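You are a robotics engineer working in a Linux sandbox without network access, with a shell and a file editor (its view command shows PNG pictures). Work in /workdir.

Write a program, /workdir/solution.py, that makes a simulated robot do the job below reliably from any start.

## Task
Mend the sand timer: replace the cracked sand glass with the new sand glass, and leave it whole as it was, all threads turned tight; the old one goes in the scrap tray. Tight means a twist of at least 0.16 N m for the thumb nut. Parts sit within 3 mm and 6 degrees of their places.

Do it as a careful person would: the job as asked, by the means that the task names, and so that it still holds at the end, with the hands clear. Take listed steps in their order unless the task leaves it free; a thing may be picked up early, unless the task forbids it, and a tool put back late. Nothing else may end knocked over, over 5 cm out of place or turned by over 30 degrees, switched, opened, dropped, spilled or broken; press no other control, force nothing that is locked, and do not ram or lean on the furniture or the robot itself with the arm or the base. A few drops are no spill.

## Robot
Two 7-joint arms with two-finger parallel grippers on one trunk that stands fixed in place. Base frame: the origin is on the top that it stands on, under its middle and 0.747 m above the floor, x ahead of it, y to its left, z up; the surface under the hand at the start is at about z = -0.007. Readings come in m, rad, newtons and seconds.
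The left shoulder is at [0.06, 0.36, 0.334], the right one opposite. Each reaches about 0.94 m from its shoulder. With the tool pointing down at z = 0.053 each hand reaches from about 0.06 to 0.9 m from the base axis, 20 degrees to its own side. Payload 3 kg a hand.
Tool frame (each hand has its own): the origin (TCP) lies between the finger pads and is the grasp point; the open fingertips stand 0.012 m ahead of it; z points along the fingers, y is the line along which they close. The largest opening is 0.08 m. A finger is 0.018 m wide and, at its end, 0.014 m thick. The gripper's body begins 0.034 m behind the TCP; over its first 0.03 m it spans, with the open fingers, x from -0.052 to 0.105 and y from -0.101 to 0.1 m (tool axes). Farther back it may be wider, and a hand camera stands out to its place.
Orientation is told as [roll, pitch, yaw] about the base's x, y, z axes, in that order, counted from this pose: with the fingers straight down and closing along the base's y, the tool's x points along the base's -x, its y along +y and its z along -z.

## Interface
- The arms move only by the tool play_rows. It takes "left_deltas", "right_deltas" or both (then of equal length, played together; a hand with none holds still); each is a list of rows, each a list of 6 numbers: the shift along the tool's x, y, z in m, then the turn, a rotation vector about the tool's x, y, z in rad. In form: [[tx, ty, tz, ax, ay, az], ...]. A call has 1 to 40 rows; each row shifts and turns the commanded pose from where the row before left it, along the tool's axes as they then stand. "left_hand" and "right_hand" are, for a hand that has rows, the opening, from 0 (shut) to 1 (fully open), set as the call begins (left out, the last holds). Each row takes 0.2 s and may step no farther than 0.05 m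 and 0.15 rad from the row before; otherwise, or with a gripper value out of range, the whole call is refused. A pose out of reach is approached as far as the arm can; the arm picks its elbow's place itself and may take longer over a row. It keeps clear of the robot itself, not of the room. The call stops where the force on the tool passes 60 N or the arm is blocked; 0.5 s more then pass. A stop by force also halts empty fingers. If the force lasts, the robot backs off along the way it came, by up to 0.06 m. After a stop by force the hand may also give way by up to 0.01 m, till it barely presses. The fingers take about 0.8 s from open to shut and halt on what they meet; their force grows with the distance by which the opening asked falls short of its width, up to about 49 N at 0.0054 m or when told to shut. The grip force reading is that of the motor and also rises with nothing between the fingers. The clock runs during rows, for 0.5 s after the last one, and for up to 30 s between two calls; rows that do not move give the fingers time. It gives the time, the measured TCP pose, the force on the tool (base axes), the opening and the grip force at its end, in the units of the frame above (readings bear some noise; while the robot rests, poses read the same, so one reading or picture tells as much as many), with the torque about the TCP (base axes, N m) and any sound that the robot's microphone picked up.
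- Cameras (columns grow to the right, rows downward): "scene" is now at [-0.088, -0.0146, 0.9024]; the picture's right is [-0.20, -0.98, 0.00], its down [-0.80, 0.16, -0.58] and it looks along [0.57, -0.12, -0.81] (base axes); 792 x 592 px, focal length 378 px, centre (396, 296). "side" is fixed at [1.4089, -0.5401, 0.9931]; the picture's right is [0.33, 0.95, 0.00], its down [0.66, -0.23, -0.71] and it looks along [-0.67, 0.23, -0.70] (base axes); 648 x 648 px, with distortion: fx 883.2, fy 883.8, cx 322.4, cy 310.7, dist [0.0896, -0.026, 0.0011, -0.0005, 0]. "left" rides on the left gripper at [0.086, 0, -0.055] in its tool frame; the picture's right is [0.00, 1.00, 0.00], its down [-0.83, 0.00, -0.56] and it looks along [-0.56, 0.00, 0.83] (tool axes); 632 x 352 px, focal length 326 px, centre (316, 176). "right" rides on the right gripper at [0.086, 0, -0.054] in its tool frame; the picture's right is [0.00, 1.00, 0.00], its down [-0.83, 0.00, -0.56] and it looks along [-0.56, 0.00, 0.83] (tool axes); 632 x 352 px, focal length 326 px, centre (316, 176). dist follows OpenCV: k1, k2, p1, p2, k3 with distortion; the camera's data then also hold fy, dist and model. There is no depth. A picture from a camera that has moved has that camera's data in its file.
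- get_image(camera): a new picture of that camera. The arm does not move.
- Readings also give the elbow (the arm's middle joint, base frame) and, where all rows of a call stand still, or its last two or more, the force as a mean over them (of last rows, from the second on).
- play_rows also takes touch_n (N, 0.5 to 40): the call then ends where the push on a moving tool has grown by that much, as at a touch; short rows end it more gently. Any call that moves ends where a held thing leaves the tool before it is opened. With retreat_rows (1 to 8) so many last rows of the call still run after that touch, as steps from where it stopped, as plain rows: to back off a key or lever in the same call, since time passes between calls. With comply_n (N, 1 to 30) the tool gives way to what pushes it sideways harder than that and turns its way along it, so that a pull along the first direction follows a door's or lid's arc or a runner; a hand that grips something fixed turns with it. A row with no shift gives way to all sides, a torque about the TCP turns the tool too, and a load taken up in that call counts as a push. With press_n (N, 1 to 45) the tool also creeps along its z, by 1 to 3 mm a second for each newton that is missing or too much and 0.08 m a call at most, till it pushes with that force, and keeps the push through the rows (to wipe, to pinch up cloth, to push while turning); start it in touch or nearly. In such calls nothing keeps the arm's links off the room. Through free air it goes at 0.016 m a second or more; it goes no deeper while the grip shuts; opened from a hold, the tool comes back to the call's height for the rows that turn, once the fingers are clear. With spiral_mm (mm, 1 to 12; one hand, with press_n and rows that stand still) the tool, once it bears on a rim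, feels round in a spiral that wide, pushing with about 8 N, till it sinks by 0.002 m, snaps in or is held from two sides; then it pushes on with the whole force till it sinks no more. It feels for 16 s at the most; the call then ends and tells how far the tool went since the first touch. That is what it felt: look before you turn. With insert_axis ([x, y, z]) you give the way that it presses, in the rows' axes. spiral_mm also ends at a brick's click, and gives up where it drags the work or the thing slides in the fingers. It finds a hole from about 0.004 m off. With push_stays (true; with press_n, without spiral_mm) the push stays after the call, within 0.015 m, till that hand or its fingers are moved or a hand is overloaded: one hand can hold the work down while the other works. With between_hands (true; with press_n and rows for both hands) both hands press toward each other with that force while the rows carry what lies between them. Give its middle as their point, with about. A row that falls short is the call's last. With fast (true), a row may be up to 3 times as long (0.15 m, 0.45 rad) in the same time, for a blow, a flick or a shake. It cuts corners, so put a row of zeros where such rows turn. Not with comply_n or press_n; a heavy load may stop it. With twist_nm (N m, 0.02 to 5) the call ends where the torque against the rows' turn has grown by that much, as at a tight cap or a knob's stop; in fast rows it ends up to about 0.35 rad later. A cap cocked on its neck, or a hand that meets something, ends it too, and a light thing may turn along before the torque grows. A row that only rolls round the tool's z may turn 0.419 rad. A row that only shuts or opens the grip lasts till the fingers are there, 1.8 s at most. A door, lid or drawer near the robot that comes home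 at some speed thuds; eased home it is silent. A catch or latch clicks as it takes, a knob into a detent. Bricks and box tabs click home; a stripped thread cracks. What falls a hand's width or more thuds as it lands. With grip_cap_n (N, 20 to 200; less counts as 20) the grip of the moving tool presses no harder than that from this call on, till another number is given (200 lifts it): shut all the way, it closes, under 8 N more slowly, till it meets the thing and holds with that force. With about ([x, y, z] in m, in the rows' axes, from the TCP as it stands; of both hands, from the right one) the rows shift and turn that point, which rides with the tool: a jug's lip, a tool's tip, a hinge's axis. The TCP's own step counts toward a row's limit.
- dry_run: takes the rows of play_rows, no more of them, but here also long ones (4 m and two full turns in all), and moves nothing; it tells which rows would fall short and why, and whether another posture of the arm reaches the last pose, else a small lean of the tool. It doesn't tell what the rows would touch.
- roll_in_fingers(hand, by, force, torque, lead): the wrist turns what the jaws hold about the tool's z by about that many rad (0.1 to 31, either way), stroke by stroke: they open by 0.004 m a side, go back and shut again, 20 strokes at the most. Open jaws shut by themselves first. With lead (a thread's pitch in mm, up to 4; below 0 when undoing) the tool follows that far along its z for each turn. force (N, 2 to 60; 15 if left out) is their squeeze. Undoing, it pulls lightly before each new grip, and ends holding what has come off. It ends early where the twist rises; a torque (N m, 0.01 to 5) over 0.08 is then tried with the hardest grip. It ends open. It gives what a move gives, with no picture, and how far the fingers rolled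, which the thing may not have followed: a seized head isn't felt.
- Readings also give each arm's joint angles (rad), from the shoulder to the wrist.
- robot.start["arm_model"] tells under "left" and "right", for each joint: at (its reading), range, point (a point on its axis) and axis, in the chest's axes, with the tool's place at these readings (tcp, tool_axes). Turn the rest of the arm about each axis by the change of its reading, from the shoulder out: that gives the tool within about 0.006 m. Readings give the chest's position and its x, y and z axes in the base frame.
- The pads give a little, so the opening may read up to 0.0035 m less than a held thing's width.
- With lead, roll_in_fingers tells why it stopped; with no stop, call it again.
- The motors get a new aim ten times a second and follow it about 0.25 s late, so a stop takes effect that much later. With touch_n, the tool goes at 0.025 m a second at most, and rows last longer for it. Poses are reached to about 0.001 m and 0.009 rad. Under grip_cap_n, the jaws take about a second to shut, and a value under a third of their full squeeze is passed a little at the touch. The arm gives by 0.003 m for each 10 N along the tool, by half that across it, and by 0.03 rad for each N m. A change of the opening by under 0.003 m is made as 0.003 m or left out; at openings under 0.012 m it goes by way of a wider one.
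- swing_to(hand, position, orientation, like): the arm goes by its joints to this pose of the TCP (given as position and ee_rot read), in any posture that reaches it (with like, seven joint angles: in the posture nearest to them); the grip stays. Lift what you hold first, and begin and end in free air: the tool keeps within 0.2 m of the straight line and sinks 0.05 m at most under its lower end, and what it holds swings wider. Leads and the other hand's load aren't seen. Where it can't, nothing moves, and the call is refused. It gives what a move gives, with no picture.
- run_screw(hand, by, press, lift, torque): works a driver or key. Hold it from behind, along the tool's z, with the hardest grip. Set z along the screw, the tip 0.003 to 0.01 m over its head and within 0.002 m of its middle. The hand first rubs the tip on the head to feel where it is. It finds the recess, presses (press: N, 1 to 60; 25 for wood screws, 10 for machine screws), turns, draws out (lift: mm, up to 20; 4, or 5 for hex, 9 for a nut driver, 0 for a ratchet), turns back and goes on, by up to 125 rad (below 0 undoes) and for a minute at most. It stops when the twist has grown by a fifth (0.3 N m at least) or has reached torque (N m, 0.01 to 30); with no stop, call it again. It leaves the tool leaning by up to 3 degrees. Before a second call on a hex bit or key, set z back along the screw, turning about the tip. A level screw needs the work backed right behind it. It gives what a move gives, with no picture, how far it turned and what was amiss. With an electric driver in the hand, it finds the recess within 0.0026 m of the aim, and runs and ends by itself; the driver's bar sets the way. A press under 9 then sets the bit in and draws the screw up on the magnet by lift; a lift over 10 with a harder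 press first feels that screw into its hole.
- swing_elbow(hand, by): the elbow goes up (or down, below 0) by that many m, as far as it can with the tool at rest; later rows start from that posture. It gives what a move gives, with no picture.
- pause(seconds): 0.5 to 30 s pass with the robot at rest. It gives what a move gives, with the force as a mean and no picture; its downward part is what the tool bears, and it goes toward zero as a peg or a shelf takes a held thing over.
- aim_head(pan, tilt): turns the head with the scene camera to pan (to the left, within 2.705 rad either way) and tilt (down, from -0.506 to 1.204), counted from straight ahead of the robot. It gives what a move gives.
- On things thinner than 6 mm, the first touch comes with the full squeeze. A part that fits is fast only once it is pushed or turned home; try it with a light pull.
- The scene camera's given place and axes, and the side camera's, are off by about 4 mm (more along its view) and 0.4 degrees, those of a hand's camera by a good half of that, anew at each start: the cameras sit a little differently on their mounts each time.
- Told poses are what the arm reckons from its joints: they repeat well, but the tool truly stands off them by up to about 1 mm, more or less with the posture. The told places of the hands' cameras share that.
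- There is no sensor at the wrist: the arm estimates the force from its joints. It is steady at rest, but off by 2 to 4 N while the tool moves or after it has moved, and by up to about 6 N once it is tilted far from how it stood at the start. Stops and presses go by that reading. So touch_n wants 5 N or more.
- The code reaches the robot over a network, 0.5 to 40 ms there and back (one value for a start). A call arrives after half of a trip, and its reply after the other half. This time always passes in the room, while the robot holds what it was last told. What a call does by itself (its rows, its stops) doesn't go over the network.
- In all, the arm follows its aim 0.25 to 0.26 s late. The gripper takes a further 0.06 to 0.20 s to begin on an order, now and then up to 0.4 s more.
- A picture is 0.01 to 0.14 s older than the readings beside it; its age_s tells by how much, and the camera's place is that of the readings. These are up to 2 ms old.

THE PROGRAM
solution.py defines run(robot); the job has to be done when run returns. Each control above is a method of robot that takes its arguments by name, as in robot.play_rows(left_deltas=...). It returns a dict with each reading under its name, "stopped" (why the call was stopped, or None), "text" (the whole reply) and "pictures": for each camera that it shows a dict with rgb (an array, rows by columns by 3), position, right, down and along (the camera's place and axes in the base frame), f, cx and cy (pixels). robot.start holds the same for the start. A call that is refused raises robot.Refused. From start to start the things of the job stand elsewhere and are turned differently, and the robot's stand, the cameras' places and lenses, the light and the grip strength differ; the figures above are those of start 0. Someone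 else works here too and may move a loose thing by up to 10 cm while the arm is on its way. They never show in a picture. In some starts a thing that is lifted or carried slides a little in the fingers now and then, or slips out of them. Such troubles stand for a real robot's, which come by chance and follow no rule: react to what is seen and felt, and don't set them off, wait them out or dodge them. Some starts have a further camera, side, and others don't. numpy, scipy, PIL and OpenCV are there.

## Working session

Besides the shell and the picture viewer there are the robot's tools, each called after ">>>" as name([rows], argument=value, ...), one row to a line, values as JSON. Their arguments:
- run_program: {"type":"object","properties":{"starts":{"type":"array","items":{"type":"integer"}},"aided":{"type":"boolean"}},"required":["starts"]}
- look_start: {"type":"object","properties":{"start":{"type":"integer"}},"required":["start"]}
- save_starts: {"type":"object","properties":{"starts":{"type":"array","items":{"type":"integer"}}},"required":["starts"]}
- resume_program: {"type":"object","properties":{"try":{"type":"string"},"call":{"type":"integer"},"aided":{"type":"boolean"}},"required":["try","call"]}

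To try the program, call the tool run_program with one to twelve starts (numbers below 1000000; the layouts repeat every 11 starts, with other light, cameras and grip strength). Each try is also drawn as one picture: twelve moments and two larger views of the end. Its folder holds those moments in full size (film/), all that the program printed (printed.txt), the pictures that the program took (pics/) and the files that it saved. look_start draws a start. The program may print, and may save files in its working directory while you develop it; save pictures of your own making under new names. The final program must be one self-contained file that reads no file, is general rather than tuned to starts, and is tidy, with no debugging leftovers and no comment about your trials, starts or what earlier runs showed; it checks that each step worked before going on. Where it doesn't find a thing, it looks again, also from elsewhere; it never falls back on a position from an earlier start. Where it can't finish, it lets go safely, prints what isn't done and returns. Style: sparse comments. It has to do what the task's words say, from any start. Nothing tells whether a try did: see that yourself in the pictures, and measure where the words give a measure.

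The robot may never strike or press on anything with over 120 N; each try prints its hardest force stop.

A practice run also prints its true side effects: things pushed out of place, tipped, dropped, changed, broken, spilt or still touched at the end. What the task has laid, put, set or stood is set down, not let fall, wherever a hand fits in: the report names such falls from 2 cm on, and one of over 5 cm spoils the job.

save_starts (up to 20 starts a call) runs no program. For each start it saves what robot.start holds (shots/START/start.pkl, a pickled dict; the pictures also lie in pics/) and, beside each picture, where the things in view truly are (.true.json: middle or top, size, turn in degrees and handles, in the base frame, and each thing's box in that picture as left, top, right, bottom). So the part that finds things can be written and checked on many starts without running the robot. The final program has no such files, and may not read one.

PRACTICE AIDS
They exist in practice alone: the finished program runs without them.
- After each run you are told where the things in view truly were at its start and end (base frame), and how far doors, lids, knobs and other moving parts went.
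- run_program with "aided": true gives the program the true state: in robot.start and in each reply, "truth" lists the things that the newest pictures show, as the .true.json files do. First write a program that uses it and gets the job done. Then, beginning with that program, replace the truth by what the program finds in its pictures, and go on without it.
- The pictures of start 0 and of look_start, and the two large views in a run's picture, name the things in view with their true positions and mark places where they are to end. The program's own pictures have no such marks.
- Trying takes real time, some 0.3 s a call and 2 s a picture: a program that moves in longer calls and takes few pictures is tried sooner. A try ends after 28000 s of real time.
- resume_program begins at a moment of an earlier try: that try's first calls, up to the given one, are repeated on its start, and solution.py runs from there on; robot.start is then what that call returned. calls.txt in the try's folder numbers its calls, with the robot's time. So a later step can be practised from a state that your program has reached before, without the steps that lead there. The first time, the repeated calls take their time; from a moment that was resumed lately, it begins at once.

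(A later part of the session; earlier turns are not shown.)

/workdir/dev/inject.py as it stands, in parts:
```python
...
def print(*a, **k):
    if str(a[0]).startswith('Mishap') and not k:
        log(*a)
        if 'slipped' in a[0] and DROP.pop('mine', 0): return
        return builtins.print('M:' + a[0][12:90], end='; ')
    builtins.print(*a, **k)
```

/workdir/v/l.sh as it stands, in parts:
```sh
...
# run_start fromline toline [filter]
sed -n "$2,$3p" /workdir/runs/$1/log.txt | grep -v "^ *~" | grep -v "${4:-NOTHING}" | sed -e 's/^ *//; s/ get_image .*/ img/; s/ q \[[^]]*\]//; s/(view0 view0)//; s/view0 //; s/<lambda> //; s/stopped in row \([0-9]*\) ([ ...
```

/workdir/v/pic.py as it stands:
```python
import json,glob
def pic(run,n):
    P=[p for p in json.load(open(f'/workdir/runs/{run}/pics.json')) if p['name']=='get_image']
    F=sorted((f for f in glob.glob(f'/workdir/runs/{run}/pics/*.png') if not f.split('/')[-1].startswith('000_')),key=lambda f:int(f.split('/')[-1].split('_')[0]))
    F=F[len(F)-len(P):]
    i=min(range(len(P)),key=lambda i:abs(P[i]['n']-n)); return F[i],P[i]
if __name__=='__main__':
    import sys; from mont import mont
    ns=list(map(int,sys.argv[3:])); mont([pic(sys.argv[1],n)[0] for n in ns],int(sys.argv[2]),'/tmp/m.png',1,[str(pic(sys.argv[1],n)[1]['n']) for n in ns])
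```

>>> run_program(starts=[78,79,80,81,82,83,84,85,86,87,88,89], aided=true)

```text
start 78: the program ran to its end; ended at 2119 s after 1088 calls; force stops 0; side effects: timer top on the floor; picture: runs/055_start78/film.png
truly, at the start (base frame, m): timer frame middle [0.441, -0.2, 0.083], turned 115.0 degrees; new sand glass middle [0.322, -0.063, 0.064], turned 76.0 degrees; top plate middle [0.441, -0.2, 0.161], turned 115.0 degrees; thumb nut middle [0.401, -0.219, 0.168], turned 115.0 degrees; thumb nut middle [0.478, -0.225, 0.168], turned 115.0 degrees; thumb nut middle [0.445, -0.155, 0.168], turned 115.0 degrees; cracked sand glass middle [0.441, -0.2, 0.086], turned 115.0 degrees; scrap tray top [0.67, -0.399, 0.002], turned 137.0 degrees; scrap tray middle [0.67, -0.399, 0.013], turned 137.0 degrees
truly, at the end (base frame, m): timer frame middle [0.441, -0.205, 0.083], turned 137.0 degrees; new sand glass middle [0.322, -0.063, 0.064], turned 76.0 degrees; cork cup middle [0.44, -0.205, 0.142], turned 137.0 degrees; top plate middle [0.805, -0.112, -0.729], turned 174.0 degrees; thumb nut middle [0.721, -0.28, 0.008], turned -68.0 degrees; thumb nut middle [0.621, -0.6, 0.008], turned -130.0 degrees; thumb nut middle [0.681, -0.58, 0.008], turned -105.0 degrees; cracked sand glass middle [0.44, -0.205, 0.086], turned 135.0 degrees; scrap tray top [0.67, -0.399, 0.002], turned 137.0 degrees
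se0/4 th0/29 to180/22 to180/23 M:right arm met something; to180/23 to180/24 to180/25 M:left arm doesn't reach [ 0.75 -0.16  0.09]; to-1/48 to180/27 to-1/48 M:left arm doesn't reach [ 0.76 -0.18  0.1 ]; to0/37 to0/37 to0/37 ["the cracked glass isn't in the scrap tray", "the new glass isn't in its place", "the top plate isn't in its place", "the first thumb nut isn't felt to be tight", "the second thumb nut isn't felt to be tight", "the third thumb nut isn't felt to be tight"] []
FAILED 1088 2118.7 Stuck('the top plate is nowhere to be seen') ~^^^^^^^^^^^^^^^

start 79: the program ran to its end; ended at 2706 s after 1702 calls; force stops 0; side effects: none; picture: runs/055_start79/film.png
truly, at the start (base frame, m): timer frame middle [0.363, 0.07, 0.081], turned 110.0 degrees; new sand glass middle [0.436, 0.282, 0.062], turned -157.0 degrees; top plate middle [0.363, 0.07, 0.159], turned 110.0 degrees; thumb nut middle [0.321, 0.055, 0.166], turned 110.0 degrees; thumb nut middle [0.398, 0.041, 0.166], turned 110.0 degrees; thumb nut middle [0.371, 0.115, 0.166], turned 110.0 degrees; cracked sand glass middle [0.363, 0.07, 0.084], turned 110.0 degrees; scrap tray top [0.391, -0.261, 0.0], turned 54.0 degrees; spares board middle [0.472, 0.322, 0.003], turned 75.0 degrees; scrap tray middle [0.391, -0.261, 0.011], turned 54.0 degrees
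truly, at the end (base frame, m): timer frame middle [0.363, 0.07, 0.081], turned 109.0 degrees; new sand glass middle [0.363, 0.071, 0.084], turned -79.0 degrees; top plate middle [0.363, 0.071, 0.159], turned -11.0 degrees; thumb nut middle [0.321, 0.055, 0.166], turned 95.0 degrees; thumb nut middle [0.397, 0.041, 0.166], turned 48.0 degrees; thumb nut middle [0.372, 0.114, 0.166], turned -30.0 degrees; cracked sand glass middle [0.391, -0.261, 0.058], turned 64.0 degrees; scrap tray top [0.391, -0.261, 0.0], turned 54.0 degrees; polishing cloth middle [0.35, 0.616, 0.023], its own corners [[0.365, 0.6, -0.003], [0.334, 0.709, 0.004], [0.323, 0.558, 0.048], [0.322, 0.499, -0.003]], 19% lying open
fi0/4 M:first thumb nut slipped out of the fingers; fi0/19 th0/4 M:top plate slipped out of the fingers; to0/0 M:top plate slipped out of the fingers; to0/0 cu0/27 cr0/0 ne0/0 cu0/9 cu0/27 cu0/27 to0/20 [] [0.32, 0.32, 0.35]
done 1702 calls 2705.7 s

start 80: the program ran to its end; ended at 918 s after 577 calls; force stops 0; side effects: timer nut0 on the floor; picture: runs/055_start80/film.png
truly, at the start (base frame, m): timer frame middle [0.544, 0.058, 0.081], turned 61.0 degrees; new sand glass middle [0.501, 0.269, 0.062], turned -107.0 degrees; top plate middle [0.544, 0.058, 0.16], turned 61.0 degrees; thumb nut middle [0.504, 0.079, 0.167], turned 61.0 degrees; thumb nut middle [0.545, 0.013, 0.167], turned 61.0 degrees; thumb nut middle [0.582, 0.081, 0.167], turned 61.0 degrees; cracked sand glass middle [0.544, 0.058, 0.084], turned 61.0 degrees; scrap tray top [0.497, -0.222, 0.0], turned 103.0 degrees; spares board middle [0.509, 0.312, 0.003], turned 89.0 degrees; scrap tray middle [0.497, -0.222, 0.011], turned 103.0 degrees
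truly, at the end (base frame, m): timer frame middle [0.549, 0.054, 0.081], turned -70.0 degrees; new sand glass middle [0.501, 0.269, 0.062], turned -107.0 degrees; top plate middle [0.548, 0.055, 0.16], turned -70.0 degrees; thumb nut middle [1.421, 0.237, -0.734], turned 19.0 degrees; thumb nut middle [0.515, 0.083, 0.167], turned 95.0 degrees; thumb nut middle [0.38, 0.04, 0.006], turned -1.0 degrees; cracked sand glass middle [0.548, 0.055, 0.084], turned -65.0 degrees; scrap tray top [0.497, -0.222, 0.0], turned 103.0 degrees; polishing cloth middle [0.352, 0.603, 0.023], its own corners [[0.367, 0.587, -0.003], [0.336, 0.697, 0.004], [0.325, 0.545, 0.049], [0.323, 0.487, -0.003]], 19% lying open
fi0/4 se180/89 se180/89 ["the cracked glass isn't in the scrap tray", "the new glass isn't in its place", "the first thumb nut isn't felt to be tight", "the second thumb nut isn't felt to be tight", "the third thumb nut isn't felt to be tight"] []
FAILED 577 918.0 Stuck('the second thumb nut is nowhere to be seen') ~^^^^^^^^^^^^^^^

start 81: the program ran to its end; ended at 2699 s after 1697 calls; force stops 0; side effects: none; picture: runs/055_start81/film.png
truly, at the start (base frame, m): timer frame middle [0.36, 0.055, 0.083], turned 123.0 degrees; new sand glass middle [0.419, 0.228, 0.064], turned 56.0 degrees; top plate middle [0.36, 0.054, 0.161], turned 123.0 degrees; thumb nut middle [0.322, 0.03, 0.168], turned 123.0 degrees; thumb nut middle [0.4, 0.034, 0.168], turned 123.0 degrees; thumb nut middle [0.357, 0.099, 0.168], turned 123.0 degrees; cracked sand glass middle [0.36, 0.055, 0.086], turned 123.0 degrees; scrap tray top [0.414, -0.284, 0.002], turned 112.0 degrees; spares board middle [0.439, 0.283, 0.005], turned 97.0 degrees; scrap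 tray middle [0.414, -0.284, 0.013], turned 112.0 degrees
truly, at the end (base frame, m): timer frame middle [0.36, 0.056, 0.083], turned 123.0 degrees; new sand glass middle [0.361, 0.057, 0.086], turned 133.0 degrees; top plate middle [0.361, 0.055, 0.161], turned 123.0 degrees; thumb nut middle [0.322, 0.031, 0.168], turned -18.0 degrees; thumb nut middle [0.4, 0.035, 0.168], turned 67.0 degrees; thumb nut middle [0.358, 0.101, 0.168], turned 34.0 degrees; cracked sand glass middle [0.414, -0.282, 0.06], turned -54.0 degrees; scrap tray top [0.414, -0.284, 0.002], turned 112.0 degrees
th0/12 to0/0 cu13/10 cu0/28 cu0/28 cr90/28 cr180/16 cr180/16 ne0/0 cu0/38 to0/17 th0/43 [] [0.31, 0.28, 0.34]
done 1697 calls 2698.9 s

start 82: the program ran to its end; ended at 3387 s after 2096 calls; force stops 0; side effects: none; picture: runs/055_start82/film.png
truly, at the start (base frame, m): timer frame middle [0.472, -0.207, 0.081], turned 170.0 degrees; new sand glass middle [0.343, 0.012, 0.061], turned 110.0 degrees; top plate middle [0.472, -0.207, 0.159], turned 170.0 degrees; thumb nut middle [0.465, -0.252, 0.166], turned 170.0 degrees; thumb nut middle [0.514, -0.191, 0.166], turned 170.0 degrees; thumb nut middle [0.437, -0.178, 0.166], turned 170.0 degrees; cracked sand glass middle [0.472, -0.207, 0.083], turned 170.0 degrees; scrap tray top [0.754, -0.347, -0.001], turned 108.0 degrees; spares board middle [0.354, 0.063, 0.002], turned 112.0 degrees
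truly, at the end (base frame, m): timer frame middle [0.472, -0.207, 0.081], turned 171.0 degrees; new sand glass middle [0.472, -0.207, 0.083], turned -180.0 degrees; top plate middle [0.472, -0.206, 0.159], turned 171.0 degrees; thumb nut middle [0.465, -0.251, 0.166], turned 94.0 degrees; thumb nut middle [0.515, -0.191, 0.166], turned 103.0 degrees; thumb nut middle [0.438, -0.178, 0.166], turned -74.0 degrees; cracked sand glass middle [0.754, -0.347, 0.057], turned 144.0 degrees; scrap tray top [0.754, -0.347, -0.001], turned 108.0 degrees
fi0/4 se180/7 se90/19 se90/19 se0/23 se0/23 th180/23 th90/19 th90/19 th0/23 th0/23 M:third thumb nut stands too close to something; th0/17 th0/25 th0/25 to0/0 cu-1/51 cu84/32 cu0/22 cu0/22 cr0/18 ne0/25 cu0/11 cu0/31 cu0/31 to0/18 fi0/37 th180/21 th90/19 th90/19 th0/23 th0/23 [] [0.35, 0.4, 0.73]
done 2096 calls 3386.7 s

start 83: the program ran to its end; ended at 3143 s after 1876 calls; force stops 0; side effects: timer nut2 was dropped, not set down; timer nut0 was dropped, not set down; picture: runs/055_start83/film.png
truly, at the start (base frame, m): timer frame middle [0.425, -0.062, 0.077], turned 112.0 degrees; new sand glass middle [0.54, 0.218, 0.058], turned 4.0 degrees; top plate middle [0.424, -0.062, 0.155], turned 112.0 degrees; thumb nut middle [0.383, -0.079, 0.162], turned 112.0 degrees; thumb nut middle [0.46, -0.089, 0.162], turned 112.0 degrees; thumb nut middle [0.431, -0.017, 0.162], turned 112.0 degrees; cracked sand glass middle [0.425, -0.062, 0.08], turned 112.0 degrees; scrap tray top [0.502, -0.276, -0.004], turned 67.0 degrees; spares board middle [0.516, 0.294, -0.001], turned 82.0 degrees; timer leaflet middle [0.192, 0.068, 0.125], turned 81.0 degrees
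truly, at the end (base frame, m): timer frame middle [0.424, -0.063, 0.077], turned 113.0 degrees; new sand glass middle [0.424, -0.062, 0.08], turned -114.0 degrees; cork cup middle [0.424, -0.063, 0.136], turned -13.0 degrees; top plate middle [0.424, -0.064, 0.155], turned -7.0 degrees; thumb nut middle [0.382, -0.08, 0.162], turned -54.0 degrees; thumb nut middle [0.459, -0.09, 0.162], turned 58.0 degrees; thumb nut middle [0.429, -0.018, 0.162], turned 102.0 degrees; cracked sand glass middle [0.5, -0.277, 0.054], turned 110.0 degrees; scrap tray top [0.502, -0.276, -0.004], turned 67.0 degrees; polishing cloth middle [0.359, 0.565, 0.019], its own corners [[0.374, 0.549, -0.007], [0.343, 0.658, 0.0], [0.332, 0.507, 0.044], [0.33, 0.448, -0.007]], 19% lying open
th0/11 M:third thumb nut slipped out of the fingers; th90/11 M:third thumb nut slipped out of the fingers; th90/16 th0/44 th0/44 to0/12 cu0/0 cr90/23 cr90/23 cr90/23 cr90/56 cr90/56 cr0/14 cr0/14 ne0/30 M:cup can't be gripped; cu0/17 to0/18 se0/12 se0/15 se0/15 th0/11 [] [0.39, 0.42, 0.42]
done 1876 calls 3143.3 s

start 84: the program ran to its end; ended at 1910 s after 1062 calls; force stops 0; side effects: timer cracked on the floor; timer cracked was dropped, not set down; picture: runs/055_start84/film.png
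truly, at the start (base frame, m): timer frame middle [0.499, 0.13, 0.081], turned 133.0 degrees; new sand glass middle [0.411, 0.318, 0.061], turned -158.0 degrees; top plate middle [0.499, 0.13, 0.159], turned 133.0 degrees; thumb nut middle [0.466, 0.099, 0.166], turned 133.0 degrees; thumb nut middle [0.542, 0.117, 0.166], turned 133.0 degrees; thumb nut middle [0.488, 0.174, 0.166], turned 133.0 degrees; cracked sand glass middle [0.499, 0.13, 0.083], turned 133.0 degrees; scrap tray top [0.49, -0.223, -0.001], turned 104.0 degrees; spares board middle [0.44, 0.363, 0.002], turned 88.0 degrees; scrap tray middle [0.49, -0.223, 0.01], turned 104.0 degrees
truly, at the end (base frame, m): timer frame middle [0.502, 0.131, 0.081], turned 46.0 degrees; new sand glass middle [0.411, 0.318, 0.061], turned -158.0 degrees; cork cup middle [0.52, 0.642, 0.001], turned 162.0 degrees; top plate middle [0.401, -0.1, 0.008], turned 75.0 degrees; thumb nut middle [0.502, -0.121, 0.005], turned -117.0 degrees; thumb nut middle [0.5, 0.611, 0.005], turned -53.0 degrees; thumb nut middle [0.541, 0.541, 0.005], turned -178.0 degrees; cracked sand glass middle [1.37, 0.054, -0.721], turned 87.0 degrees; scrap tray top [0.49, -0.223, -0.001], turned 104.0 degrees; polishing cloth middle [0.338, 0.627, 0.023], its own corners [[0.353, 0.612, -0.004], [0.319, 0.72, 0.004], [0.312, 0.569, 0.048], [0.311, 0.51, -0.004]], 19% lying open
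se90/9 se90/24 se90/24 se0/21 se0/21 to0/0 cu6/23 M:cup doesn't come down on the table; M:cup doesn't come down on the table; M:cup doesn't come down on the table; cu0/51 cu0/51 cr90/87 cr90/87 cr90/87 cr90/87 cr90/87 cr90/87 cr90/87 ["the cracked glass isn't in the scrap tray", "the new glass isn't in its place", "the cup isn't in its place", "the top plate isn't in its place", "the first thumb nut isn't felt to be tight", "the second thumb nut isn't felt to be tight", "the third thumb nut isn't felt to be tight"] []
FAILED 1062 1909.6 Stuck('the cracked glass is nowhere to be seen') ~^^^^^^^^^^^^^^^

start 85: the program ran to its end; ended at 2373 s after 1331 calls; force stops 1, the hardest at 60 N; side effects: timer glass on the floor; timer cork on the floor; picture: runs/055_start85/film.png
truly, at the start (base frame, m): timer frame middle [0.498, -0.215, 0.075], turned 59.0 degrees; new sand glass middle [0.362, -0.012, 0.056], turned -26.0 degrees; top plate middle [0.498, -0.215, 0.154], turned 59.0 degrees; thumb nut middle [0.459, -0.192, 0.161], turned 59.0 degrees; thumb nut middle [0.497, -0.26, 0.161], turned 59.0 degrees; thumb nut middle [0.537, -0.193, 0.161], turned 59.0 degrees; cracked sand glass middle [0.498, -0.215, 0.078], turned 59.0 degrees; scrap tray top [0.661, -0.448, -0.006], turned 126.0 degrees; spares board middle [0.33, 0.028, -0.003], turned 119.0 degrees; timer leaflet middle [0.249, -0.305, 0.123], turned 130.0 degrees
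truly, at the end (base frame, m): timer frame middle [0.506, -0.221, 0.075], turned 13.0 degrees; new sand glass middle [0.948, -0.232, -0.726], turned -88.0 degrees; top plate middle [0.701, -0.579, 0.003], turned 11.0 degrees; thumb nut middle [0.74, -0.259, 0.0], turned -151.0 degrees; thumb nut middle [0.78, -0.419, 0.0], turned -6.0 degrees; thumb nut middle [0.601, -0.559, 0.0], turned -163.0 degrees; cracked sand glass middle [0.506, -0.221, 0.078], turned 13.0 degrees; scrap tray top [0.665, -0.453, -0.006], turned 125.0 degrees
th0/15 th0/27 th0/27 to14/27 to0/40 to0/40 cu-1/55 cu-1/55 cu0/52 cu-1/55 cu0/52 cu-1/55 M:left arm was stopped: stopped in row 2 (left hand): the force on the tool pass; cu-1/55 cu-1/55 cu0/52 cu0/52 cu0/52 cu0/52 cu0/52 cu0/52 cu0/52 ["the cracked glass isn't in the scrap tray", "the new glass isn't in its place", "the cup isn't in its place", "the top plate isn't in its place", "the first thumb nut isn't felt to be tight", "the second thumb nut isn't felt to be tight", "the third thumb nut isn't felt to be tight"] []
FAILED 1331 2372.6 Stuck("the cup can't be set upright") ~^^^^^^^^^^^^^^^

start 86: the program ran to its end; ended at 1800 s after 975 calls; force stops 0; side effects: none; picture: runs/055_start86/film.png
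truly, at the start (base frame, m): timer frame middle [0.448, -0.053, 0.076], turned 48.0 degrees; new sand glass middle [0.372, 0.283, 0.057], turned 81.0 degrees; top plate middle [0.448, -0.053, 0.154], turned 48.0 degrees; thumb nut middle [0.415, -0.023, 0.161], turned 48.0 degrees; thumb nut middle [0.439, -0.097, 0.161], turned 48.0 degrees; thumb nut middle [0.491, -0.039, 0.161], turned 48.0 degrees; cracked sand glass middle [0.448, -0.053, 0.079], turned 48.0 degrees; scrap tray top [0.516, -0.245, -0.005], turned 63.0 degrees; scrap tray middle [0.516, -0.245, 0.006], turned 63.0 degrees
truly, at the end (base frame, m): timer frame middle [0.432, -0.049, 0.076], turned 27.0 degrees; new sand glass middle [0.372, 0.283, 0.057], turned 81.0 degrees; cork cup middle [0.432, -0.049, 0.135], turned 27.0 degrees; top plate middle [0.435, -0.157, 0.008], turned 26.0 degrees; thumb nut middle [0.402, -0.279, 0.001], turned 151.0 degrees; thumb nut middle [0.58, 0.122, 0.001], turned -84.0 degrees; thumb nut middle [0.42, 0.202, 0.001], turned -162.0 degrees; cracked sand glass middle [0.433, -0.049, 0.079], turned 27.0 degrees; scrap tray top [0.513, -0.258, -0.005], turned 68.0 degrees
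fi0/23 to162/11 to160/11 to157/11 to157/11 to156/11 to158/10 to159/10 to159/10 to159/10 ["the cracked glass isn't in the scrap tray", "the new glass isn't in its place", "the top plate isn't in its place", "the first thumb nut isn't felt to be tight", "the second thumb nut isn't felt to be tight", "the third thumb nut isn't felt to be tight"] []
FAILED 975 1799.8 Stuck("the top plate can't be set upright") ~^^^^^^^^^^^^^^^

start 87: the program ran to its end; ended at 598 s after 373 calls; force stops 13, the hardest at 96 N; side effects: scrap tray was pushed out of place; timer nut1 is still touched; timer nut2 is still touched; picture: runs/055_start87/film.png
truly, at the start (base frame, m): timer frame middle [0.503, 0.062, 0.079], turned 133.0 degrees; new sand glass middle [0.433, 0.357, 0.06], turned 76.0 degrees; top plate middle [0.503, 0.062, 0.157], turned 133.0 degrees; thumb nut middle [0.47, 0.031, 0.164], turned 133.0 degrees; thumb nut middle [0.546, 0.049, 0.164], turned 133.0 degrees; thumb nut middle [0.493, 0.106, 0.164], turned 133.0 degrees; cracked sand glass middle [0.503, 0.062, 0.082], turned 133.0 degrees; scrap tray top [0.514, -0.151, -0.002], turned 130.0 degrees; scrap tray middle [0.514, -0.151, 0.009], turned 130.0 degrees
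truly, at the end (base frame, m): timer frame middle [0.436, -0.117, 0.079], turned 146.0 degrees; new sand glass middle [0.433, 0.357, 0.06], turned 76.0 degrees; top plate middle [0.436, -0.117, 0.157], turned 146.0 degrees; thumb nut middle [0.41, -0.154, 0.165], turned -94.0 degrees; thumb nut middle [0.421, -0.072, 0.185], turned -122.0 degrees; thumb nut middle [0.416, -0.076, 0.165], turned -115.0 degrees; cracked sand glass middle [0.436, -0.116, 0.082], turned 142.0 degrees; scrap tray top [0.57, -0.208, -0.002], turned 138.0 degrees; timer leaflet middle [0.207, 0.016, 0.127], turned 95.0 degrees; scrap tray middle [0.57, -0.208, 0.009], turned 138.0 degrees
fi180/2 M:right arm was stopped: stopped in row 3 (right hand): the force on the tool pa; M:right arm was stopped: stopped in row 4 (right hand): the force on the tool pa; M:right arm was stopped: stopped in row 4 (right hand): the force on the tool pa; M:right arm was stopped: stopped in row 4 (right hand): the force on the tool pa; M:right arm was stopped: stopped in row 3 (right hand): the force on the tool pa; M:right arm was stopped: stopped in row 3 (right hand): the force on the tool pa; M:right arm was stopped: stopped in row 3 (right hand): the force on the tool pa; M:right arm was stopped: stopped in row 6 (right hand): the force on the tool pa; M:right arm was stopped: stopped in row 6 (right hand): the force on the tool pa; M:right arm was stopped: stopped in row 6 (right hand): the force on the tool pa; M:right arm was stopped: stopped in row 6 (right hand): the force on the tool pa; M:right arm was stopped: stopped in row 5 (right hand): the force on the tool pa; M:right arm was stopped: stopped in row 5 (right hand): the force on the tool pa; FAILED 373 598.3 Stuck(Trouble('the right arm was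 stopped: stopped in row 5 (right hand): the force on the tool passed its limit at 60 N (the readings are from after the stop); the commanded pose is now the measured o ~~~~~~~~~~~^^^^^^^^^^^^

start 88: the program ran to its end; ended at 2613 s after 1662 calls; force stops 0; side effects: none; picture: runs/055_start88/film.png
truly, at the start (base frame, m): timer frame middle [0.501, -0.275, 0.078], turned 107.0 degrees; new sand glass middle [0.351, 0.007, 0.059], turned 42.0 degrees; top plate middle [0.501, -0.275, 0.157], turned 107.0 degrees; thumb nut middle [0.458, -0.288, 0.164], turned 107.0 degrees; thumb nut middle [0.534, -0.306, 0.164], turned 107.0 degrees; thumb nut middle [0.511, -0.232, 0.164], turned 107.0 degrees; cracked sand glass middle [0.501, -0.275, 0.081], turned 107.0 degrees; scrap tray top [0.726, -0.397, -0.003], turned 141.0 degrees; timer leaflet middle [0.331, -0.377, 0.126], turned 131.0 degrees; spares board middle [0.322, 0.069, 0.0], turned 137.0 degrees
truly, at the end (base frame, m): timer frame middle [0.501, -0.275, 0.078], turned 107.0 degrees; new sand glass middle [0.501, -0.276, 0.081], turned -71.0 degrees; top plate middle [0.501, -0.275, 0.157], turned -134.0 degrees; thumb nut middle [0.458, -0.288, 0.164], turned 40.0 degrees; thumb nut middle [0.534, -0.306, 0.164], turned 141.0 degrees; thumb nut middle [0.512, -0.232, 0.164], turned 58.0 degrees; cracked sand glass middle [0.726, -0.396, 0.055], turned 49.0 degrees; scrap tray top [0.726, -0.397, -0.003], turned 141.0 degrees
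fi0/4 th0/4 to0/18 cu-1/56 cu90/23 cu90/23 cu0/25 cu0/25 cr0/0 ne0/31 cu0/21 to0/19 fi0/22 [] [0.6, 0.37, 0.43]
done 1662 calls 2613.4 s

start 89: the program ran to its end; ended at 1289 s after 817 calls; force stops 0; side effects: none; picture: runs/055_start89/film.png
truly, at the start (base frame, m): timer frame middle [0.441, -0.2, 0.083], turned 115.0 degrees; new sand glass middle [0.322, -0.063, 0.064], turned 76.0 degrees; top plate middle [0.441, -0.2, 0.161], turned 115.0 degrees; thumb nut middle [0.401, -0.219, 0.168], turned 115.0 degrees; thumb nut middle [0.478, -0.225, 0.168], turned 115.0 degrees; thumb nut middle [0.445, -0.155, 0.168], turned 115.0 degrees; cracked sand glass middle [0.441, -0.2, 0.086], turned 115.0 degrees; scrap tray top [0.67, -0.399, 0.002], turned 137.0 degrees; scrap tray middle [0.67, -0.399, 0.013], turned 137.0 degrees; spares board middle [0.309, 0.012, 0.005], turned 127.0 degrees
truly, at the end (base frame, m): timer frame middle [0.446, -0.195, 0.083], turned 145.0 degrees; new sand glass middle [0.322, -0.063, 0.064], turned 76.0 degrees; cork cup middle [0.446, -0.195, 0.142], turned 145.0 degrees; top plate middle [0.543, -0.267, 0.011], turned 153.0 degrees; thumb nut middle [0.48, 0.08, 0.008], turned -146.0 degrees; thumb nut middle [0.64, -0.14, 0.008], turned 70.0 degrees; thumb nut middle [0.679, -0.179, 0.008], turned 2.0 degrees; cracked sand glass middle [0.446, -0.196, 0.086], turned 145.0 degrees; scrap tray top [0.67, -0.399, 0.002], turned 137.0 degrees
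fi0/11 fi0/25 fi0/25 M:second thumb nut slipped out of the fingers; se0/17 th0/3 th0/26 th0/26 to0/0 ["the cracked glass isn't in the scrap tray", "the new glass isn't in its place", "the top plate isn't in its place", "the first thumb nut isn't felt to be tight", "the second thumb nut isn't felt to be tight", "the third thumb nut isn't felt to be tight"] []
FAILED 817 1289.0 Stuck('there is no room for the top plate') ~^^^^^^^^^^^^^^^
```

```bash
cd /workdir; n=$(grep -n "HUNT 1" runs/055_start87/log.txt | head -1 | cut -d: -f1); sed -n "$n,$((n+50))p" runs/055_start87/log.txt | grep -v "^ *~" | sed 's/ get_image .*/ img/; s/ H \[[^]]*\]//; s/stopped in row/STOP/' | cut -c1-215
```

```text
  HUNT 1 first s0.86 e0.6 t176/180 r24 z170 2s
 = locate first thumb nut 0.2 -> [509.1,85.6,174.5]y-180.0t176.9 
 = seated first thumb nut -> False 
 = handy first thumb nut -> False 
 > turn_over first thumb nut (right left)
 = turn_over first thumb nut (right left) -> False 
 > pick_up first thumb nut (right left)
  . 294 t462 r 2 [1.5,0.0,-4.1] 0.00 > p [479.8,106.6,292.5] [0.0,20.2,-32.8] F [-1.0,-2.8,-1.3] Tz-0.09 q [0.74,0.33,0.01] o80.0 g0
  . 295 t468 r 26 [-359.2,-589.7,-223.4] -0.07 > p [516.0,-609.6,419.5] [-0.1,-0.2,-28.6] F [1.1,-2.0,-0.1] Tz-0.02 q [0.03,-0.15,-0.50] o80.0 g0
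  . 296 swing_to right [-0.38,-0.13,-0.11,2.00,-0.02,1.28,0.01]
  > calibrate
   > seek timer
    . 297 t470 l 2 [0.0,0.0,0.2] 0.00 > p [516.4,609.6,420.7] [0.1,-0.1,28.5] F [-0.2,-0.3,-1.9] Tz0.11 q [-0.43,-0.13,-0.07] o40.0 g0
    . 298 t474 l 18 [-3.5,-575.0,84.3] 1.06 > p [499.9,62.5,336.6] [0.2,20.0,-33.2] F [1.2,1.8,0.6] Tz0.28 q [0.17,0.18,0.46] o40.0 g0
    . 299 swing_to left [0.52,0.17,0.07,1.80,-0.01,1.53,0.02]
    . 300 t477 l 2 [-1.0,-0.0,2.7] 0.00 > p [500.6,62.9,333.2] [0.0,20.2,-33.1] F [1.7,1.0,0.1] Tz0.06 q [0.52,0.17,0.07] o40.0 g0
    . 301 img
    = recognise view301 timer 0.14 -> True s0.62 [500.1,64.7,-6.8]y4.6
   . 302 t488 l 11 [0.4,1.9,0.1] -1.27 > p [500.5,64.8,333.3] [0.0,0.0,41.3] F [0.4,-1.4,-1.1] Tz0.13 q [0.51,-0.05,0.08] o40.0 g0
   . 303 t489 l 5 [-0.0,0.0,95.0] -0.00 > p [500.1,64.8,238.0] [0.1,0.0,41.1] F [-0.4,-0.5,0.9] Tz0.00 q [0.51,0.07,0.09] o40.0 g0
   . 304 img
   . 305 t491 l 7 [0.0,0.0,0.0] 2.09 > p [500.2,64.9,237.9] [-0.2,0.1,-78.8] F [0.1,1.3,0.5] Tz0.20 q [0.42,0.07,0.17] o40.0 g0
   . 306 img
   . 307 t493 l 7 [0.0,0.0,0.0] 2.09 > p [500.1,64.7,238.3] [0.2,0.0,161.1] F [0.4,0.1,-2.3] Tz0.11 q [0.34,0.07,0.25] o40.0 g0
   . 308 img
  . 309 t497 l 2 [0.0,0.0,-6.1] 0.00 > p [499.7,64.6,245.0] [0.2,0.0,161.3] F [-0.6,0.0,-3.2] Tz0.06 q [0.34,0.06,0.25] o40.0 g0
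  . 310 swing_to left [0.55,0.06,0.04,2.24,0.00,0.84,-2.88]
  . 311 t505 l 29 [394.4,14.6,-175.7] -3.97 > p [515.8,609.0,419.8] [-0.3,-0.1,28.6] F [0.5,-0.5,-2.3] Tz-0.05 q [-0.10,-0.14,-0.38] o40.0 g0
  . 312 swing_to left [-0.46,-0.13,-0.04,2.00,-0.00,1.28,0.00]
  > reach_in [488.7,73.9,175.5]y120.0t5.0 0.08
   . 313 t510 r 1 [0.0,0.0,0.0] 0.00 _hand=1 > p [516.4,-609.1,419.9] [-0.1,-0.2,-28.6] F [0.4,-1.3,-0.1] Tz0.04 q [-0.38,-0.13,-0.11] o80.0 g0
   . 314 t515 r 25 [-450.3,503.7,222.2] -2.59 > p [490.3,70.8,222.1] [-0.1,-4.8,119.8] F [1.3,-3.1,-0.3] Tz0.02 q [0.29,0.33,0.51] o80.0 g0
   . 315 swing_to right [0.64,0.30,0.14,1.98,0.06,0.85,-1.37]
   . 316 t518 r 2 [0.6,0.0,6.8] -0.00 > p [490.2,71.1,215.0] [0.1,-5.0,120.1] F [-0.4,-2.1,1.8] Tz0.14 q [0.64,0.31,0.14] o80.0 g0
   . 317 t522 r 21 [-0.0,-0.0,39.6] 0.00 uch_n=5 > p [489.0,73.6,175.5] [0.1,-5.0,120.1] F [0.3,-2.8,2.4] Tz0.13 q [0.64,0.37,0.14] o80.0 g0
   = lower [488.7,73.9,175.5]y120.0t5.0 [43.6,-75.5,996.2] -> 3.096e-05 
```

```bash
cd /workdir; n=$(grep -n "HUNT 1" runs/055_start87/log.txt | head -1 | cut -d: -f1); sed -n "$((n+51)),$((n+95))p" runs/055_start87/log.txt | grep -v "^ *~" | sed 's/ get_image .*/ img/; s/ H \[[^]]*\]//; s/ q \[[^]]*\]//; s/stopped in row/STOP/' | cut -c1-175; cd v; python pic.py 055_start87 2 283 286 290 293; python - <<'E'
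import cv2,numpy as np,glob
a=cv2.imread('/tmp/m.png'); b=cv2.imread('/workdir/runs/055_start87/film.png'); print(b.shape)
b=b[b.shape[0]*55//100:]; b=cv2.resize(b,(a.shape[1],b.shape[0]*a.shape[1]//b.shape[1]))
cv2.imwrite('/tmp/m.png',np.vstack([a,b]))
E
```

```text
  = reach_in [488.7,73.9,175.5]y120.0t5.0 0.08 -> ([1.7,-3.0,39.8] True) 
  . 318 t524 r 1 [0.0,0.0,0.0] 0.00 _hand=0 > p [489.1,74.7,176.4] [-0.1,-5.1,120.1] F [1.3,0.6,1.7] Tz0.18 o22.5 g46
  . 319 t526 r 8 [0.0,0.0,-40.0] 0.00 > p [490.2,70.5,215.0] [0.0,-5.1,120.1] F [0.2,-0.9,-6.8] Tz0.07 o22.5 g45
 = pick_up first thumb nut (right left) -> True 
 > lay_down first thumb nut
  = free_place first thumb nut ([-0.5,-0.0,21.0]y0.0t5.0) [420.0,-80.0,-6.8]y94.3
  . 320 t527 r 2 [-1.0,0.0,-11.6] 0.00 > p [490.5,70.6,226.6] [0.0,-5.1,120.1] F [0.6,-0.9,-5.5] Tz0.01 o22.5 g45
  . 321 t529 r 8 [123.2,116.1,31.5] 0.45 > p [420.3,-80.6,186.6] [-0.1,-4.8,94.5] F [0.5,-1.5,1.2] Tz-0.01 o22.5 g46
  . 322 t530 r 6 [11.1,-0.0,126.4] -0.00 > p [425.8,-74.9,187.5] [1.2,-5.9,94.5] F [1.9,-2.7,4.5] Tz0.11 o22.5 g45 STOP 3 (right hand): the force on the tool passed its limit 
Mishap: the right arm was stopped: STOP 3 (right hand): the force on the tool passed its limit at 80 N (the readings are from after the stop); the commanded pose is now the me
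. 323 t531 r 1 [0.0,0.0,0.0] 0.00 > p [425.8,-75.0,187.6] [1.1,-6.0,94.4] F [1.7,-1.5,3.8] Tz0.08 o22.2 g45
. 324 t532 r 7 [0.0,-0.0,-45.0] 0.00 > p [425.9,-80.1,230.3] [1.1,-6.0,94.5] F [0.4,-1.5,-3.1] Tz-0.08 o22.2 g45
> recover first thumb nut
 > lay_down first thumb nut
  = free_place first thumb nut ([-0.5,-0.0,21.0]y0.0t5.0) [420.0,-80.0,-6.8]y94.3
  . 325 t534 r 7 [17.0,4.3,170.8] 0.00 > p [428.8,-75.2,193.8] [-0.1,-7.2,94.7] F [-1.0,-2.8,-3.3] Tz-0.06 o22.5 g45 STOP 4 (right hand): the force on the tool passed its limi
Mishap: the right arm was stopped: STOP 4 (right hand): the force on the tool passed its limit at 92 N (the readings are from after the stop); the commanded pose is now the me
. 326 t534 r 1 [0.0,0.0,0.0] 0.00 > p [430.7,-73.3,193.7] [-0.5,-7.2,94.8] F [-0.9,-2.4,-1.9] Tz-0.06 o22.5 g45
. 327 t536 r 7 [0.0,0.0,-45.0] 0.00 > p [430.3,-79.1,238.1] [-0.5,-7.2,94.8] F [0.7,-2.2,-1.2] Tz0.01 o22.2 g45
> recover first thumb nut
 > lay_down first thumb nut
  = free_place first thumb nut ([-0.5,-0.0,21.0]y0.0t5.0) [420.0,-80.0,-6.8]y94.3
  . 328 t538 r 7 [19.8,10.0,178.1] 0.01 > p [432.2,-72.8,188.4] [-1.3,-7.1,95.0] F [0.8,-0.7,0.1] Tz0.09 o22.5 g44 STOP 4 (right hand): the force on the tool passed its limit 
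Mishap: the right arm was stopped: STOP 4 (right hand): the force on the tool passed its limit at 67 N (the readings are from after the stop); the commanded pose is now the me
. 329 t538 r 1 [0.0,0.0,0.0] 0.00 > p [432.4,-73.3,188.4] [-1.3,-7.2,95.0] F [-0.1,-0.9,-0.4] Tz0.08 o22.5 g45
. 330 t540 r 7 [-0.0,0.0,-45.0] 0.00 > p [432.1,-79.2,233.8] [-1.4,-7.2,94.9] F [0.2,-2.8,-2.7] Tz-0.04 o22.5 g45
> recover first thumb nut
 > lay_down first thumb nut
  = free_place first thumb nut ([-0.5,-0.0,21.0]y0.0t5.0) [420.0,-80.0,-6.8]y94.3
  . 331 t542 r 7 [19.7,14.0,172.8] 0.01 > p [432.4,-74.5,187.9] [-0.8,-7.1,94.9] F [0.1,-2.1,3.0] Tz-0.06 o22.7 g45 STOP 4 (right hand): the force on the tool passed its limit
Mishap: the right arm was stopped: STOP 4 (right hand): the force on the tool passed its limit at 72 N (the readings are from after the stop); the commanded pose is now the me
(1000, 1280, 3)
```

View /tmp/m.png

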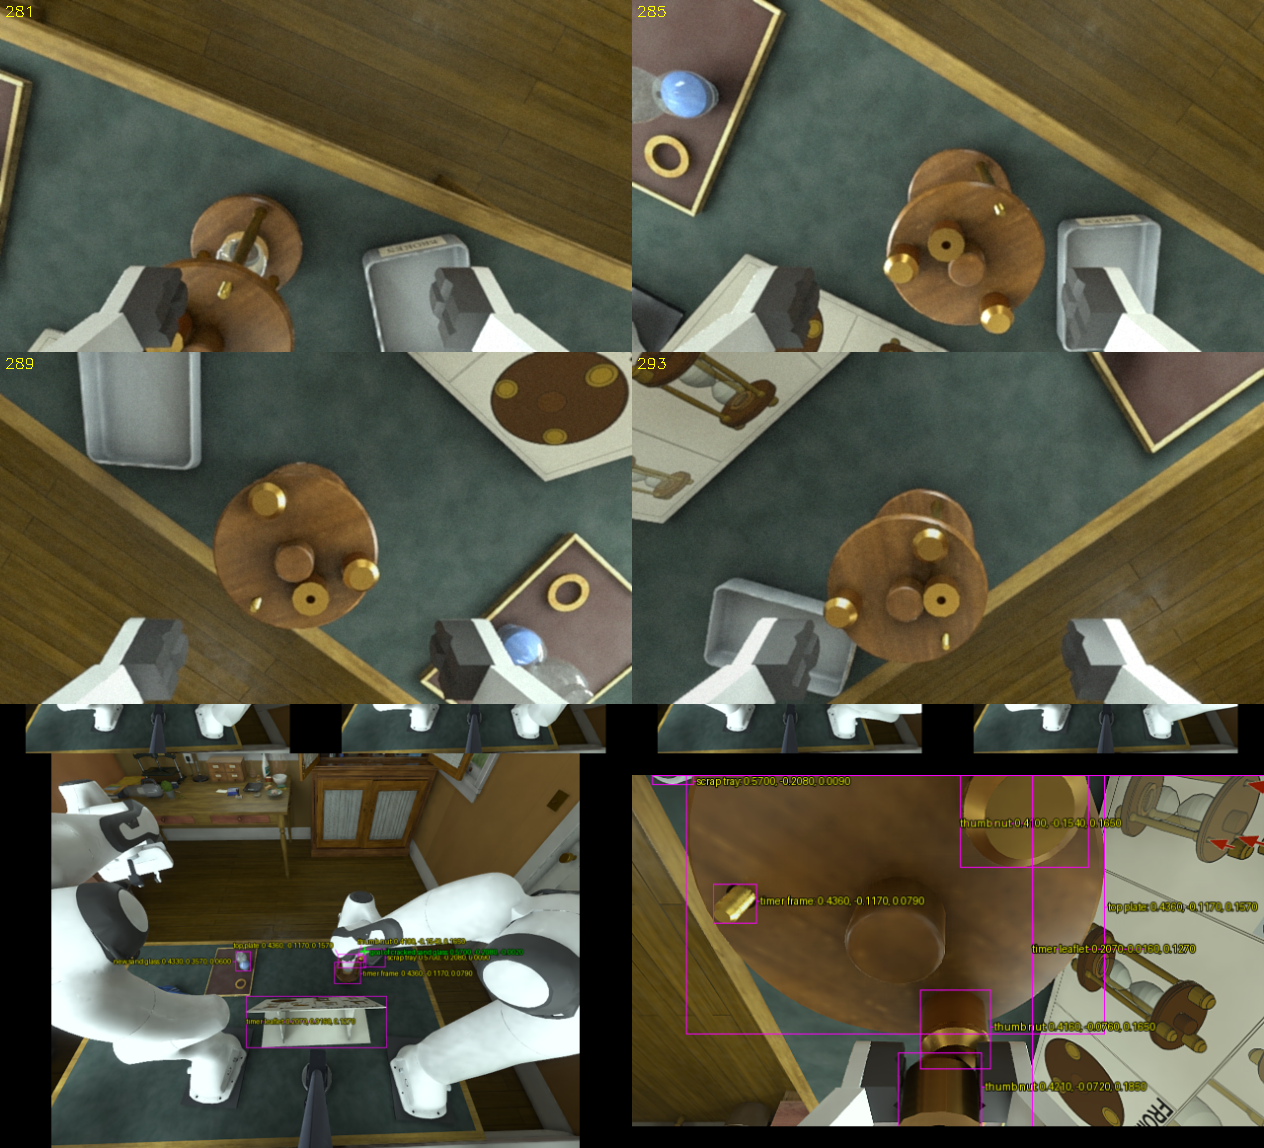

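```bash
cd /workdir; f() { grep -n -E "INJECTED|> (reach_in|lay_down)|= (free_place|handy)|= (roll_out|turn_over|pick_up).*True|HUNT 1|Mishap|= locate" runs/055_start$1/log.txt | grep -v "handy.*False" | sed 's/ *= / /; s/ *> / /' | cut -c1-150 | tail -$2 | head -$3; }; echo 89; f 89 12 12; echo 85; grep -n "INJECTED DROP cup" -B3 -A7 runs/055_start85/log.txt | grep -v "~" | cut -c1-130;  grep -n -E "> (reach_in|lay_down)|= (free_place)|= (roll_out|pick_up).*True|HUNT 1|Mishap|= locate" runs/055_start85/log.txt | sed -n '/the cup slipped/,$p' | sed 's/ *= / /; s/ *> / /' | cut -c1-140 | head -30
```

```text
89
1750: free_place top plate ([-1.9,-0.0,33.3]y0.0t10.0) None
1751: free_place top plate ([2.9,-0.0,37.6]y0.0t15.0) None
1752: free_place top plate ([-2.8,-0.0,37.6]y0.0t15.0) None
1753: free_place top plate ([3.8,-0.0,41.6]y0.0t20.0) None
1754: free_place top plate ([-3.7,-0.0,41.7]y0.0t20.0) None
1755: free_place top plate ([4.7,-0.0,45.3]y0.0t25.0) None
1756: free_place top plate ([-4.6,-0.0,45.4]y0.0t25.0) None
1757: free_place top plate ([5.5,-0.0,48.7]y0.0t30.0) None
1758: free_place top plate ([-5.5,-0.0,48.7]y0.0t30.0) None
1759: free_place top plate ([6.3,-0.0,51.6]y0.0t35.0) None
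1760: free_place top plate ([-6.3,-0.0,51.7]y0.0t35.0) None
1761: free_place top plate ([10.4,-0.0,61.8]y0.0t70.0 [6.5,-0.0,25.0]y180.0t20.1) [580.0,-260.0,-2.3]y-1.4
85
1583- . 729 t1118 r 3 [0.0,0.0,-30.2] 0.00 > p [505.9,-222.4,217.7] [-0.2,-0.2,-16.6] F [-4.0,0.3,1.0] Tz0.18 H [0.0,0.9,-1.6] q [
1585- . 730 swing_to right [0.30,-0.07,-0.00,2.48,-0.01,0.73,0.60]
1586: INJECTED DROP cup
1587- . 731 t1120 r 1 [0.0,0.0,0.0] 0.00 _hand=0.64 > p [506.3,-221.9,217.5] [-0.2,-0.2,-16.7] F [-3.9,-0.1,2.3] Tz0.11 H [-0.2,1.
1589- . 732 t1121 r 3 [-45.5,-0.5,-12.0] -0.09 > p [550.3,-234.2,229.3] [-0.2,0.2,-11.5] F [-2.1,-0.3,-1.3] Tz0.07 H [0.2,1.2,-0.6
1591- . 733 t1122 r 1 [0.0,0.0,0.0] 0.00 _hand=0 > p [550.0,-234.2,229.5] [-0.2,0.1,-11.5] F [-1.7,-0.1,-1.6] Tz0.06 H [0.1,1.1,-0
1593-Mishap: the cup slipped out of the fingers
1593:Mishap: the cup slipped out of the fingers
1639:  HUNT 1 cup s0.20 e553.3 t176/-1 r552 z9 8s
1690:  HUNT 1 cup s0.39 e576.5 t84/-1 r552 z9 4s
1733:  HUNT 1 cup s0.44 e845.5 t90/0 r522 z-734 1s
1784:  HUNT 1 cup s0.68 e293.9 t179/-1 r552 z9 6s
1785: locate cup 0.2 - [289.0,-53.2,4.6]y150.5t179.3 
1820: reach_in [289.0,-53.2,7.6]y-119.0t0.7 0.0624
1838: pick_up cup (right left) - True 
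1839: lay_down cup
1840: free_place cup ([-0.0,-0.0,14.0]y0.0) [500.0,-60.0,-9.8]y-65.7
1885:  HUNT 1 cup s0.72 e835.3 t179/0 r522 z-734 17s
1915:  HUNT 1 cup s0.72 e504.1 t179/-1 r552 z9 11s
1916: locate cup 0.06 - [500.5,-60.3,4.3]y0.3t179.7 
1922: reach_in [501.4,-58.4,6.9]y-116.2t19.7 0.0624
1946: pick_up cup (left right) - True 
1993:Mishap: the left arm was stopped: stopped in row 2 (left hand): the force on the tool passed its limit at 60 N (the readings are from a
2053:  HUNT 1 cup s0.73 e504.2 t179/-1 r552 z9 10s
2054: locate cup 0.2 - [500.5,-60.1,4.2]y-180.0t179.6 
2060: reach_in [502.4,-59.4,6.9]y-159.9t19.6 0.0624
2082: pick_up cup (left right) - True 
2147:  HUNT 1 cup s0.73 e504.4 t179/-1 r552 z9 1s
2148: locate cup 0.2 - [500.7,-60.0,4.2]y-87.7t179.5 
2152: reach_in [493.9,-65.9,26.3]y-90.0t5.7 0
2213: roll_out cup (left right) - True 
2267:  HUNT 1 cup s0.72 e819.1 t179/0 r522 z-734 11s
2268: locate cup 0.2 - [542.6,-41.7,4.2]y180.0t179.8 
2280: reach_in [541.4,-40.7,7.0]y-39.4t15.1 0.0624
2298: pick_up cup (right left) - True 
2347:  HUNT 1 cup s0.64 e820.2 t178/0 r522 z-734 12s
2348: locate cup 0.2 - [543.0,-42.0,5.4]y180.0t178.2 
```

```bash
cd /workdir; for x in "80 second" "84 cracked"; do set -- $x; grep -n "INJECTED DROP $2" -B6 -A5 runs/055_start$1/log.txt | grep -v "~" | sed 's/ F \[.*\] o/ o/' | cut -c1-150; done; grep -n "doesn't come down" -B14 runs/055_start84/log.txt | grep -v "~" | head -16 | sed 's/ F \[.*\] o/ o/' | cut -c1-150
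```

```text
962- = free_place cup () [400.0,120.0,-3.3]y8.0
963- = free_place second thumb nut () [520.0,-120.0,-3.3]y118.4
964- . 450 t681 r 2 [0.0,0.0,-12.1] 0.00 > p [591.0,69.1,226.9] [-0.1,0.0,-51.0] o22.1 g62
966- . 451 t682 r 5 [-17.9,-45.7,-0.0] -0.70 > p [579.4,20.3,226.5] [0.1,-0.1,-11.0] o22.1 g62
968: INJECTED DROP second thumb nut
969- . 452 t683 r 1 [0.0,0.0,0.0] 0.00 _hand=0.3388 > p [579.5,20.5,226.6] [0.1,-0.2,-10.6] o27.0 g0 heard: thud
971- . 453 t684 r 3 [3.4,-19.4,-12.0] -0.28 > p [573.1,1.2,238.4] [0.0,-0.2,5.1] o27.0 g0 heard: thud, thud
973- . 454 t686 r 1 [0.0,0.0,0.0] 0.00 _hand=0 > p [573.2,1.2,238.5] [0.0,-0.2,5.1] o0.0 g46
1914- > scrap cracked glass
1915-  . 877 t1412 l 6 [0.0,0.1,-138.6] 0.00 > p [501.7,130.9,325.3] [0.0,-0.1,-103.7] o29.1 g41
1917-  . 878 t1413 l 2 [-42.8,16.4,-0.0] -0.14 > p [509.2,85.8,325.5] [-0.1,-0.2,-96.3] o29.1 g41
1919:  INJECTED DROP cracked glass
1920-  . 879 t1414 l 1 [0.0,0.0,0.0] 0.00 _hand=0.4262 > p [509.1,85.7,325.1] [-0.1,0.0,-96.0] o34.2 g0 heard: thud, thud
1922-  . 880 t1415 l 3 [-47.0,6.3,-12.0] -0.14 > p [511.8,37.9,337.3] [-0.1,0.1,-88.1] o34.2 g0 heard: thud
1924-  . 881 t1416 l 1 [0.0,0.0,0.0] 0.00 _hand=0 > p [511.8,38.0,337.2] [-0.1,0.1,-88.1] o0.0 g32
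1693- = pick_up cup (left right) -> True 
1694- > lay_down cup
1695-  = free_place cup ([-0.0,-0.0,14.0]y0.0) [480.0,580.0,-4.7]y-40.3
1696-  . 781 t1268 l 2 [0.0,0.0,-14.3] 0.00 > p [546.3,358.8,115.0] [-0.3,-0.2,-74.9] o46.8 g41
1698-  . 782 t1271 l 9 [226.6,53.6,55.3] -0.61 > p [480.6,580.3,59.4] [0.0,0.2,-40.2] o46.8 g41
1700-  . 783 t1272 l 2 [0.1,-0.1,5.6] -0.00 > p [480.0,579.6,54.6] [0.1,0.2,-40.3] o46.8 g41
1702-  . 784 t1276 l 26 [-0.0,0.0,49.3] 0.00 uch_n=5 > p [480.4,580.0,27.0] [0.1,0.2,-40.3] o46.8 g41 stopped in row 16 (left hand): the force on the 
1704-  . 785 t1277 l 12 [-0.1,-0.0,21.7] 0.00 uch_n=5 > p [480.2,580.1,27.0] [0.1,0.2,-40.3] o46.8 g41 stopped in row 3 (left hand): the force on the 
1706-  = lower [480.0,580.0,5.3]y-40.3 -> 0.0217 
1707:Mishap: the cup doesn't come down on the table
--
1715-  . 788 t1280 l 2 [0.1,0.1,0.0] 0.00 > p [479.8,579.4,71.8] [0.0,0.2,-40.3] o46.8 g41
1717-  . 789 t1282 l 5 [-23.1,37.7,5.9] -0.40 > p [520.2,600.0,65.6] [-0.3,-0.3,-17.6] o46.8 g41
1719-  . 790 swing_to left [-0.48,0.41,-0.00,2.32,0.00,0.41,-0.79]
1720-  . 791 t1284 l 2 [-0.0,0.0,12.0] 0.00 > p [519.9,600.0,53.9] [-0.1,0.0,-17.6] o46.8 g41
1722-  . 792 t1288 l 26 [-0.0,-0.0,48.6] 0.00 uch_n=5 > p [520.6,599.9,27.5] [-0.1,0.0,-17.6] o46.8 g41 stopped in row 17 (left hand): the force on th
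```

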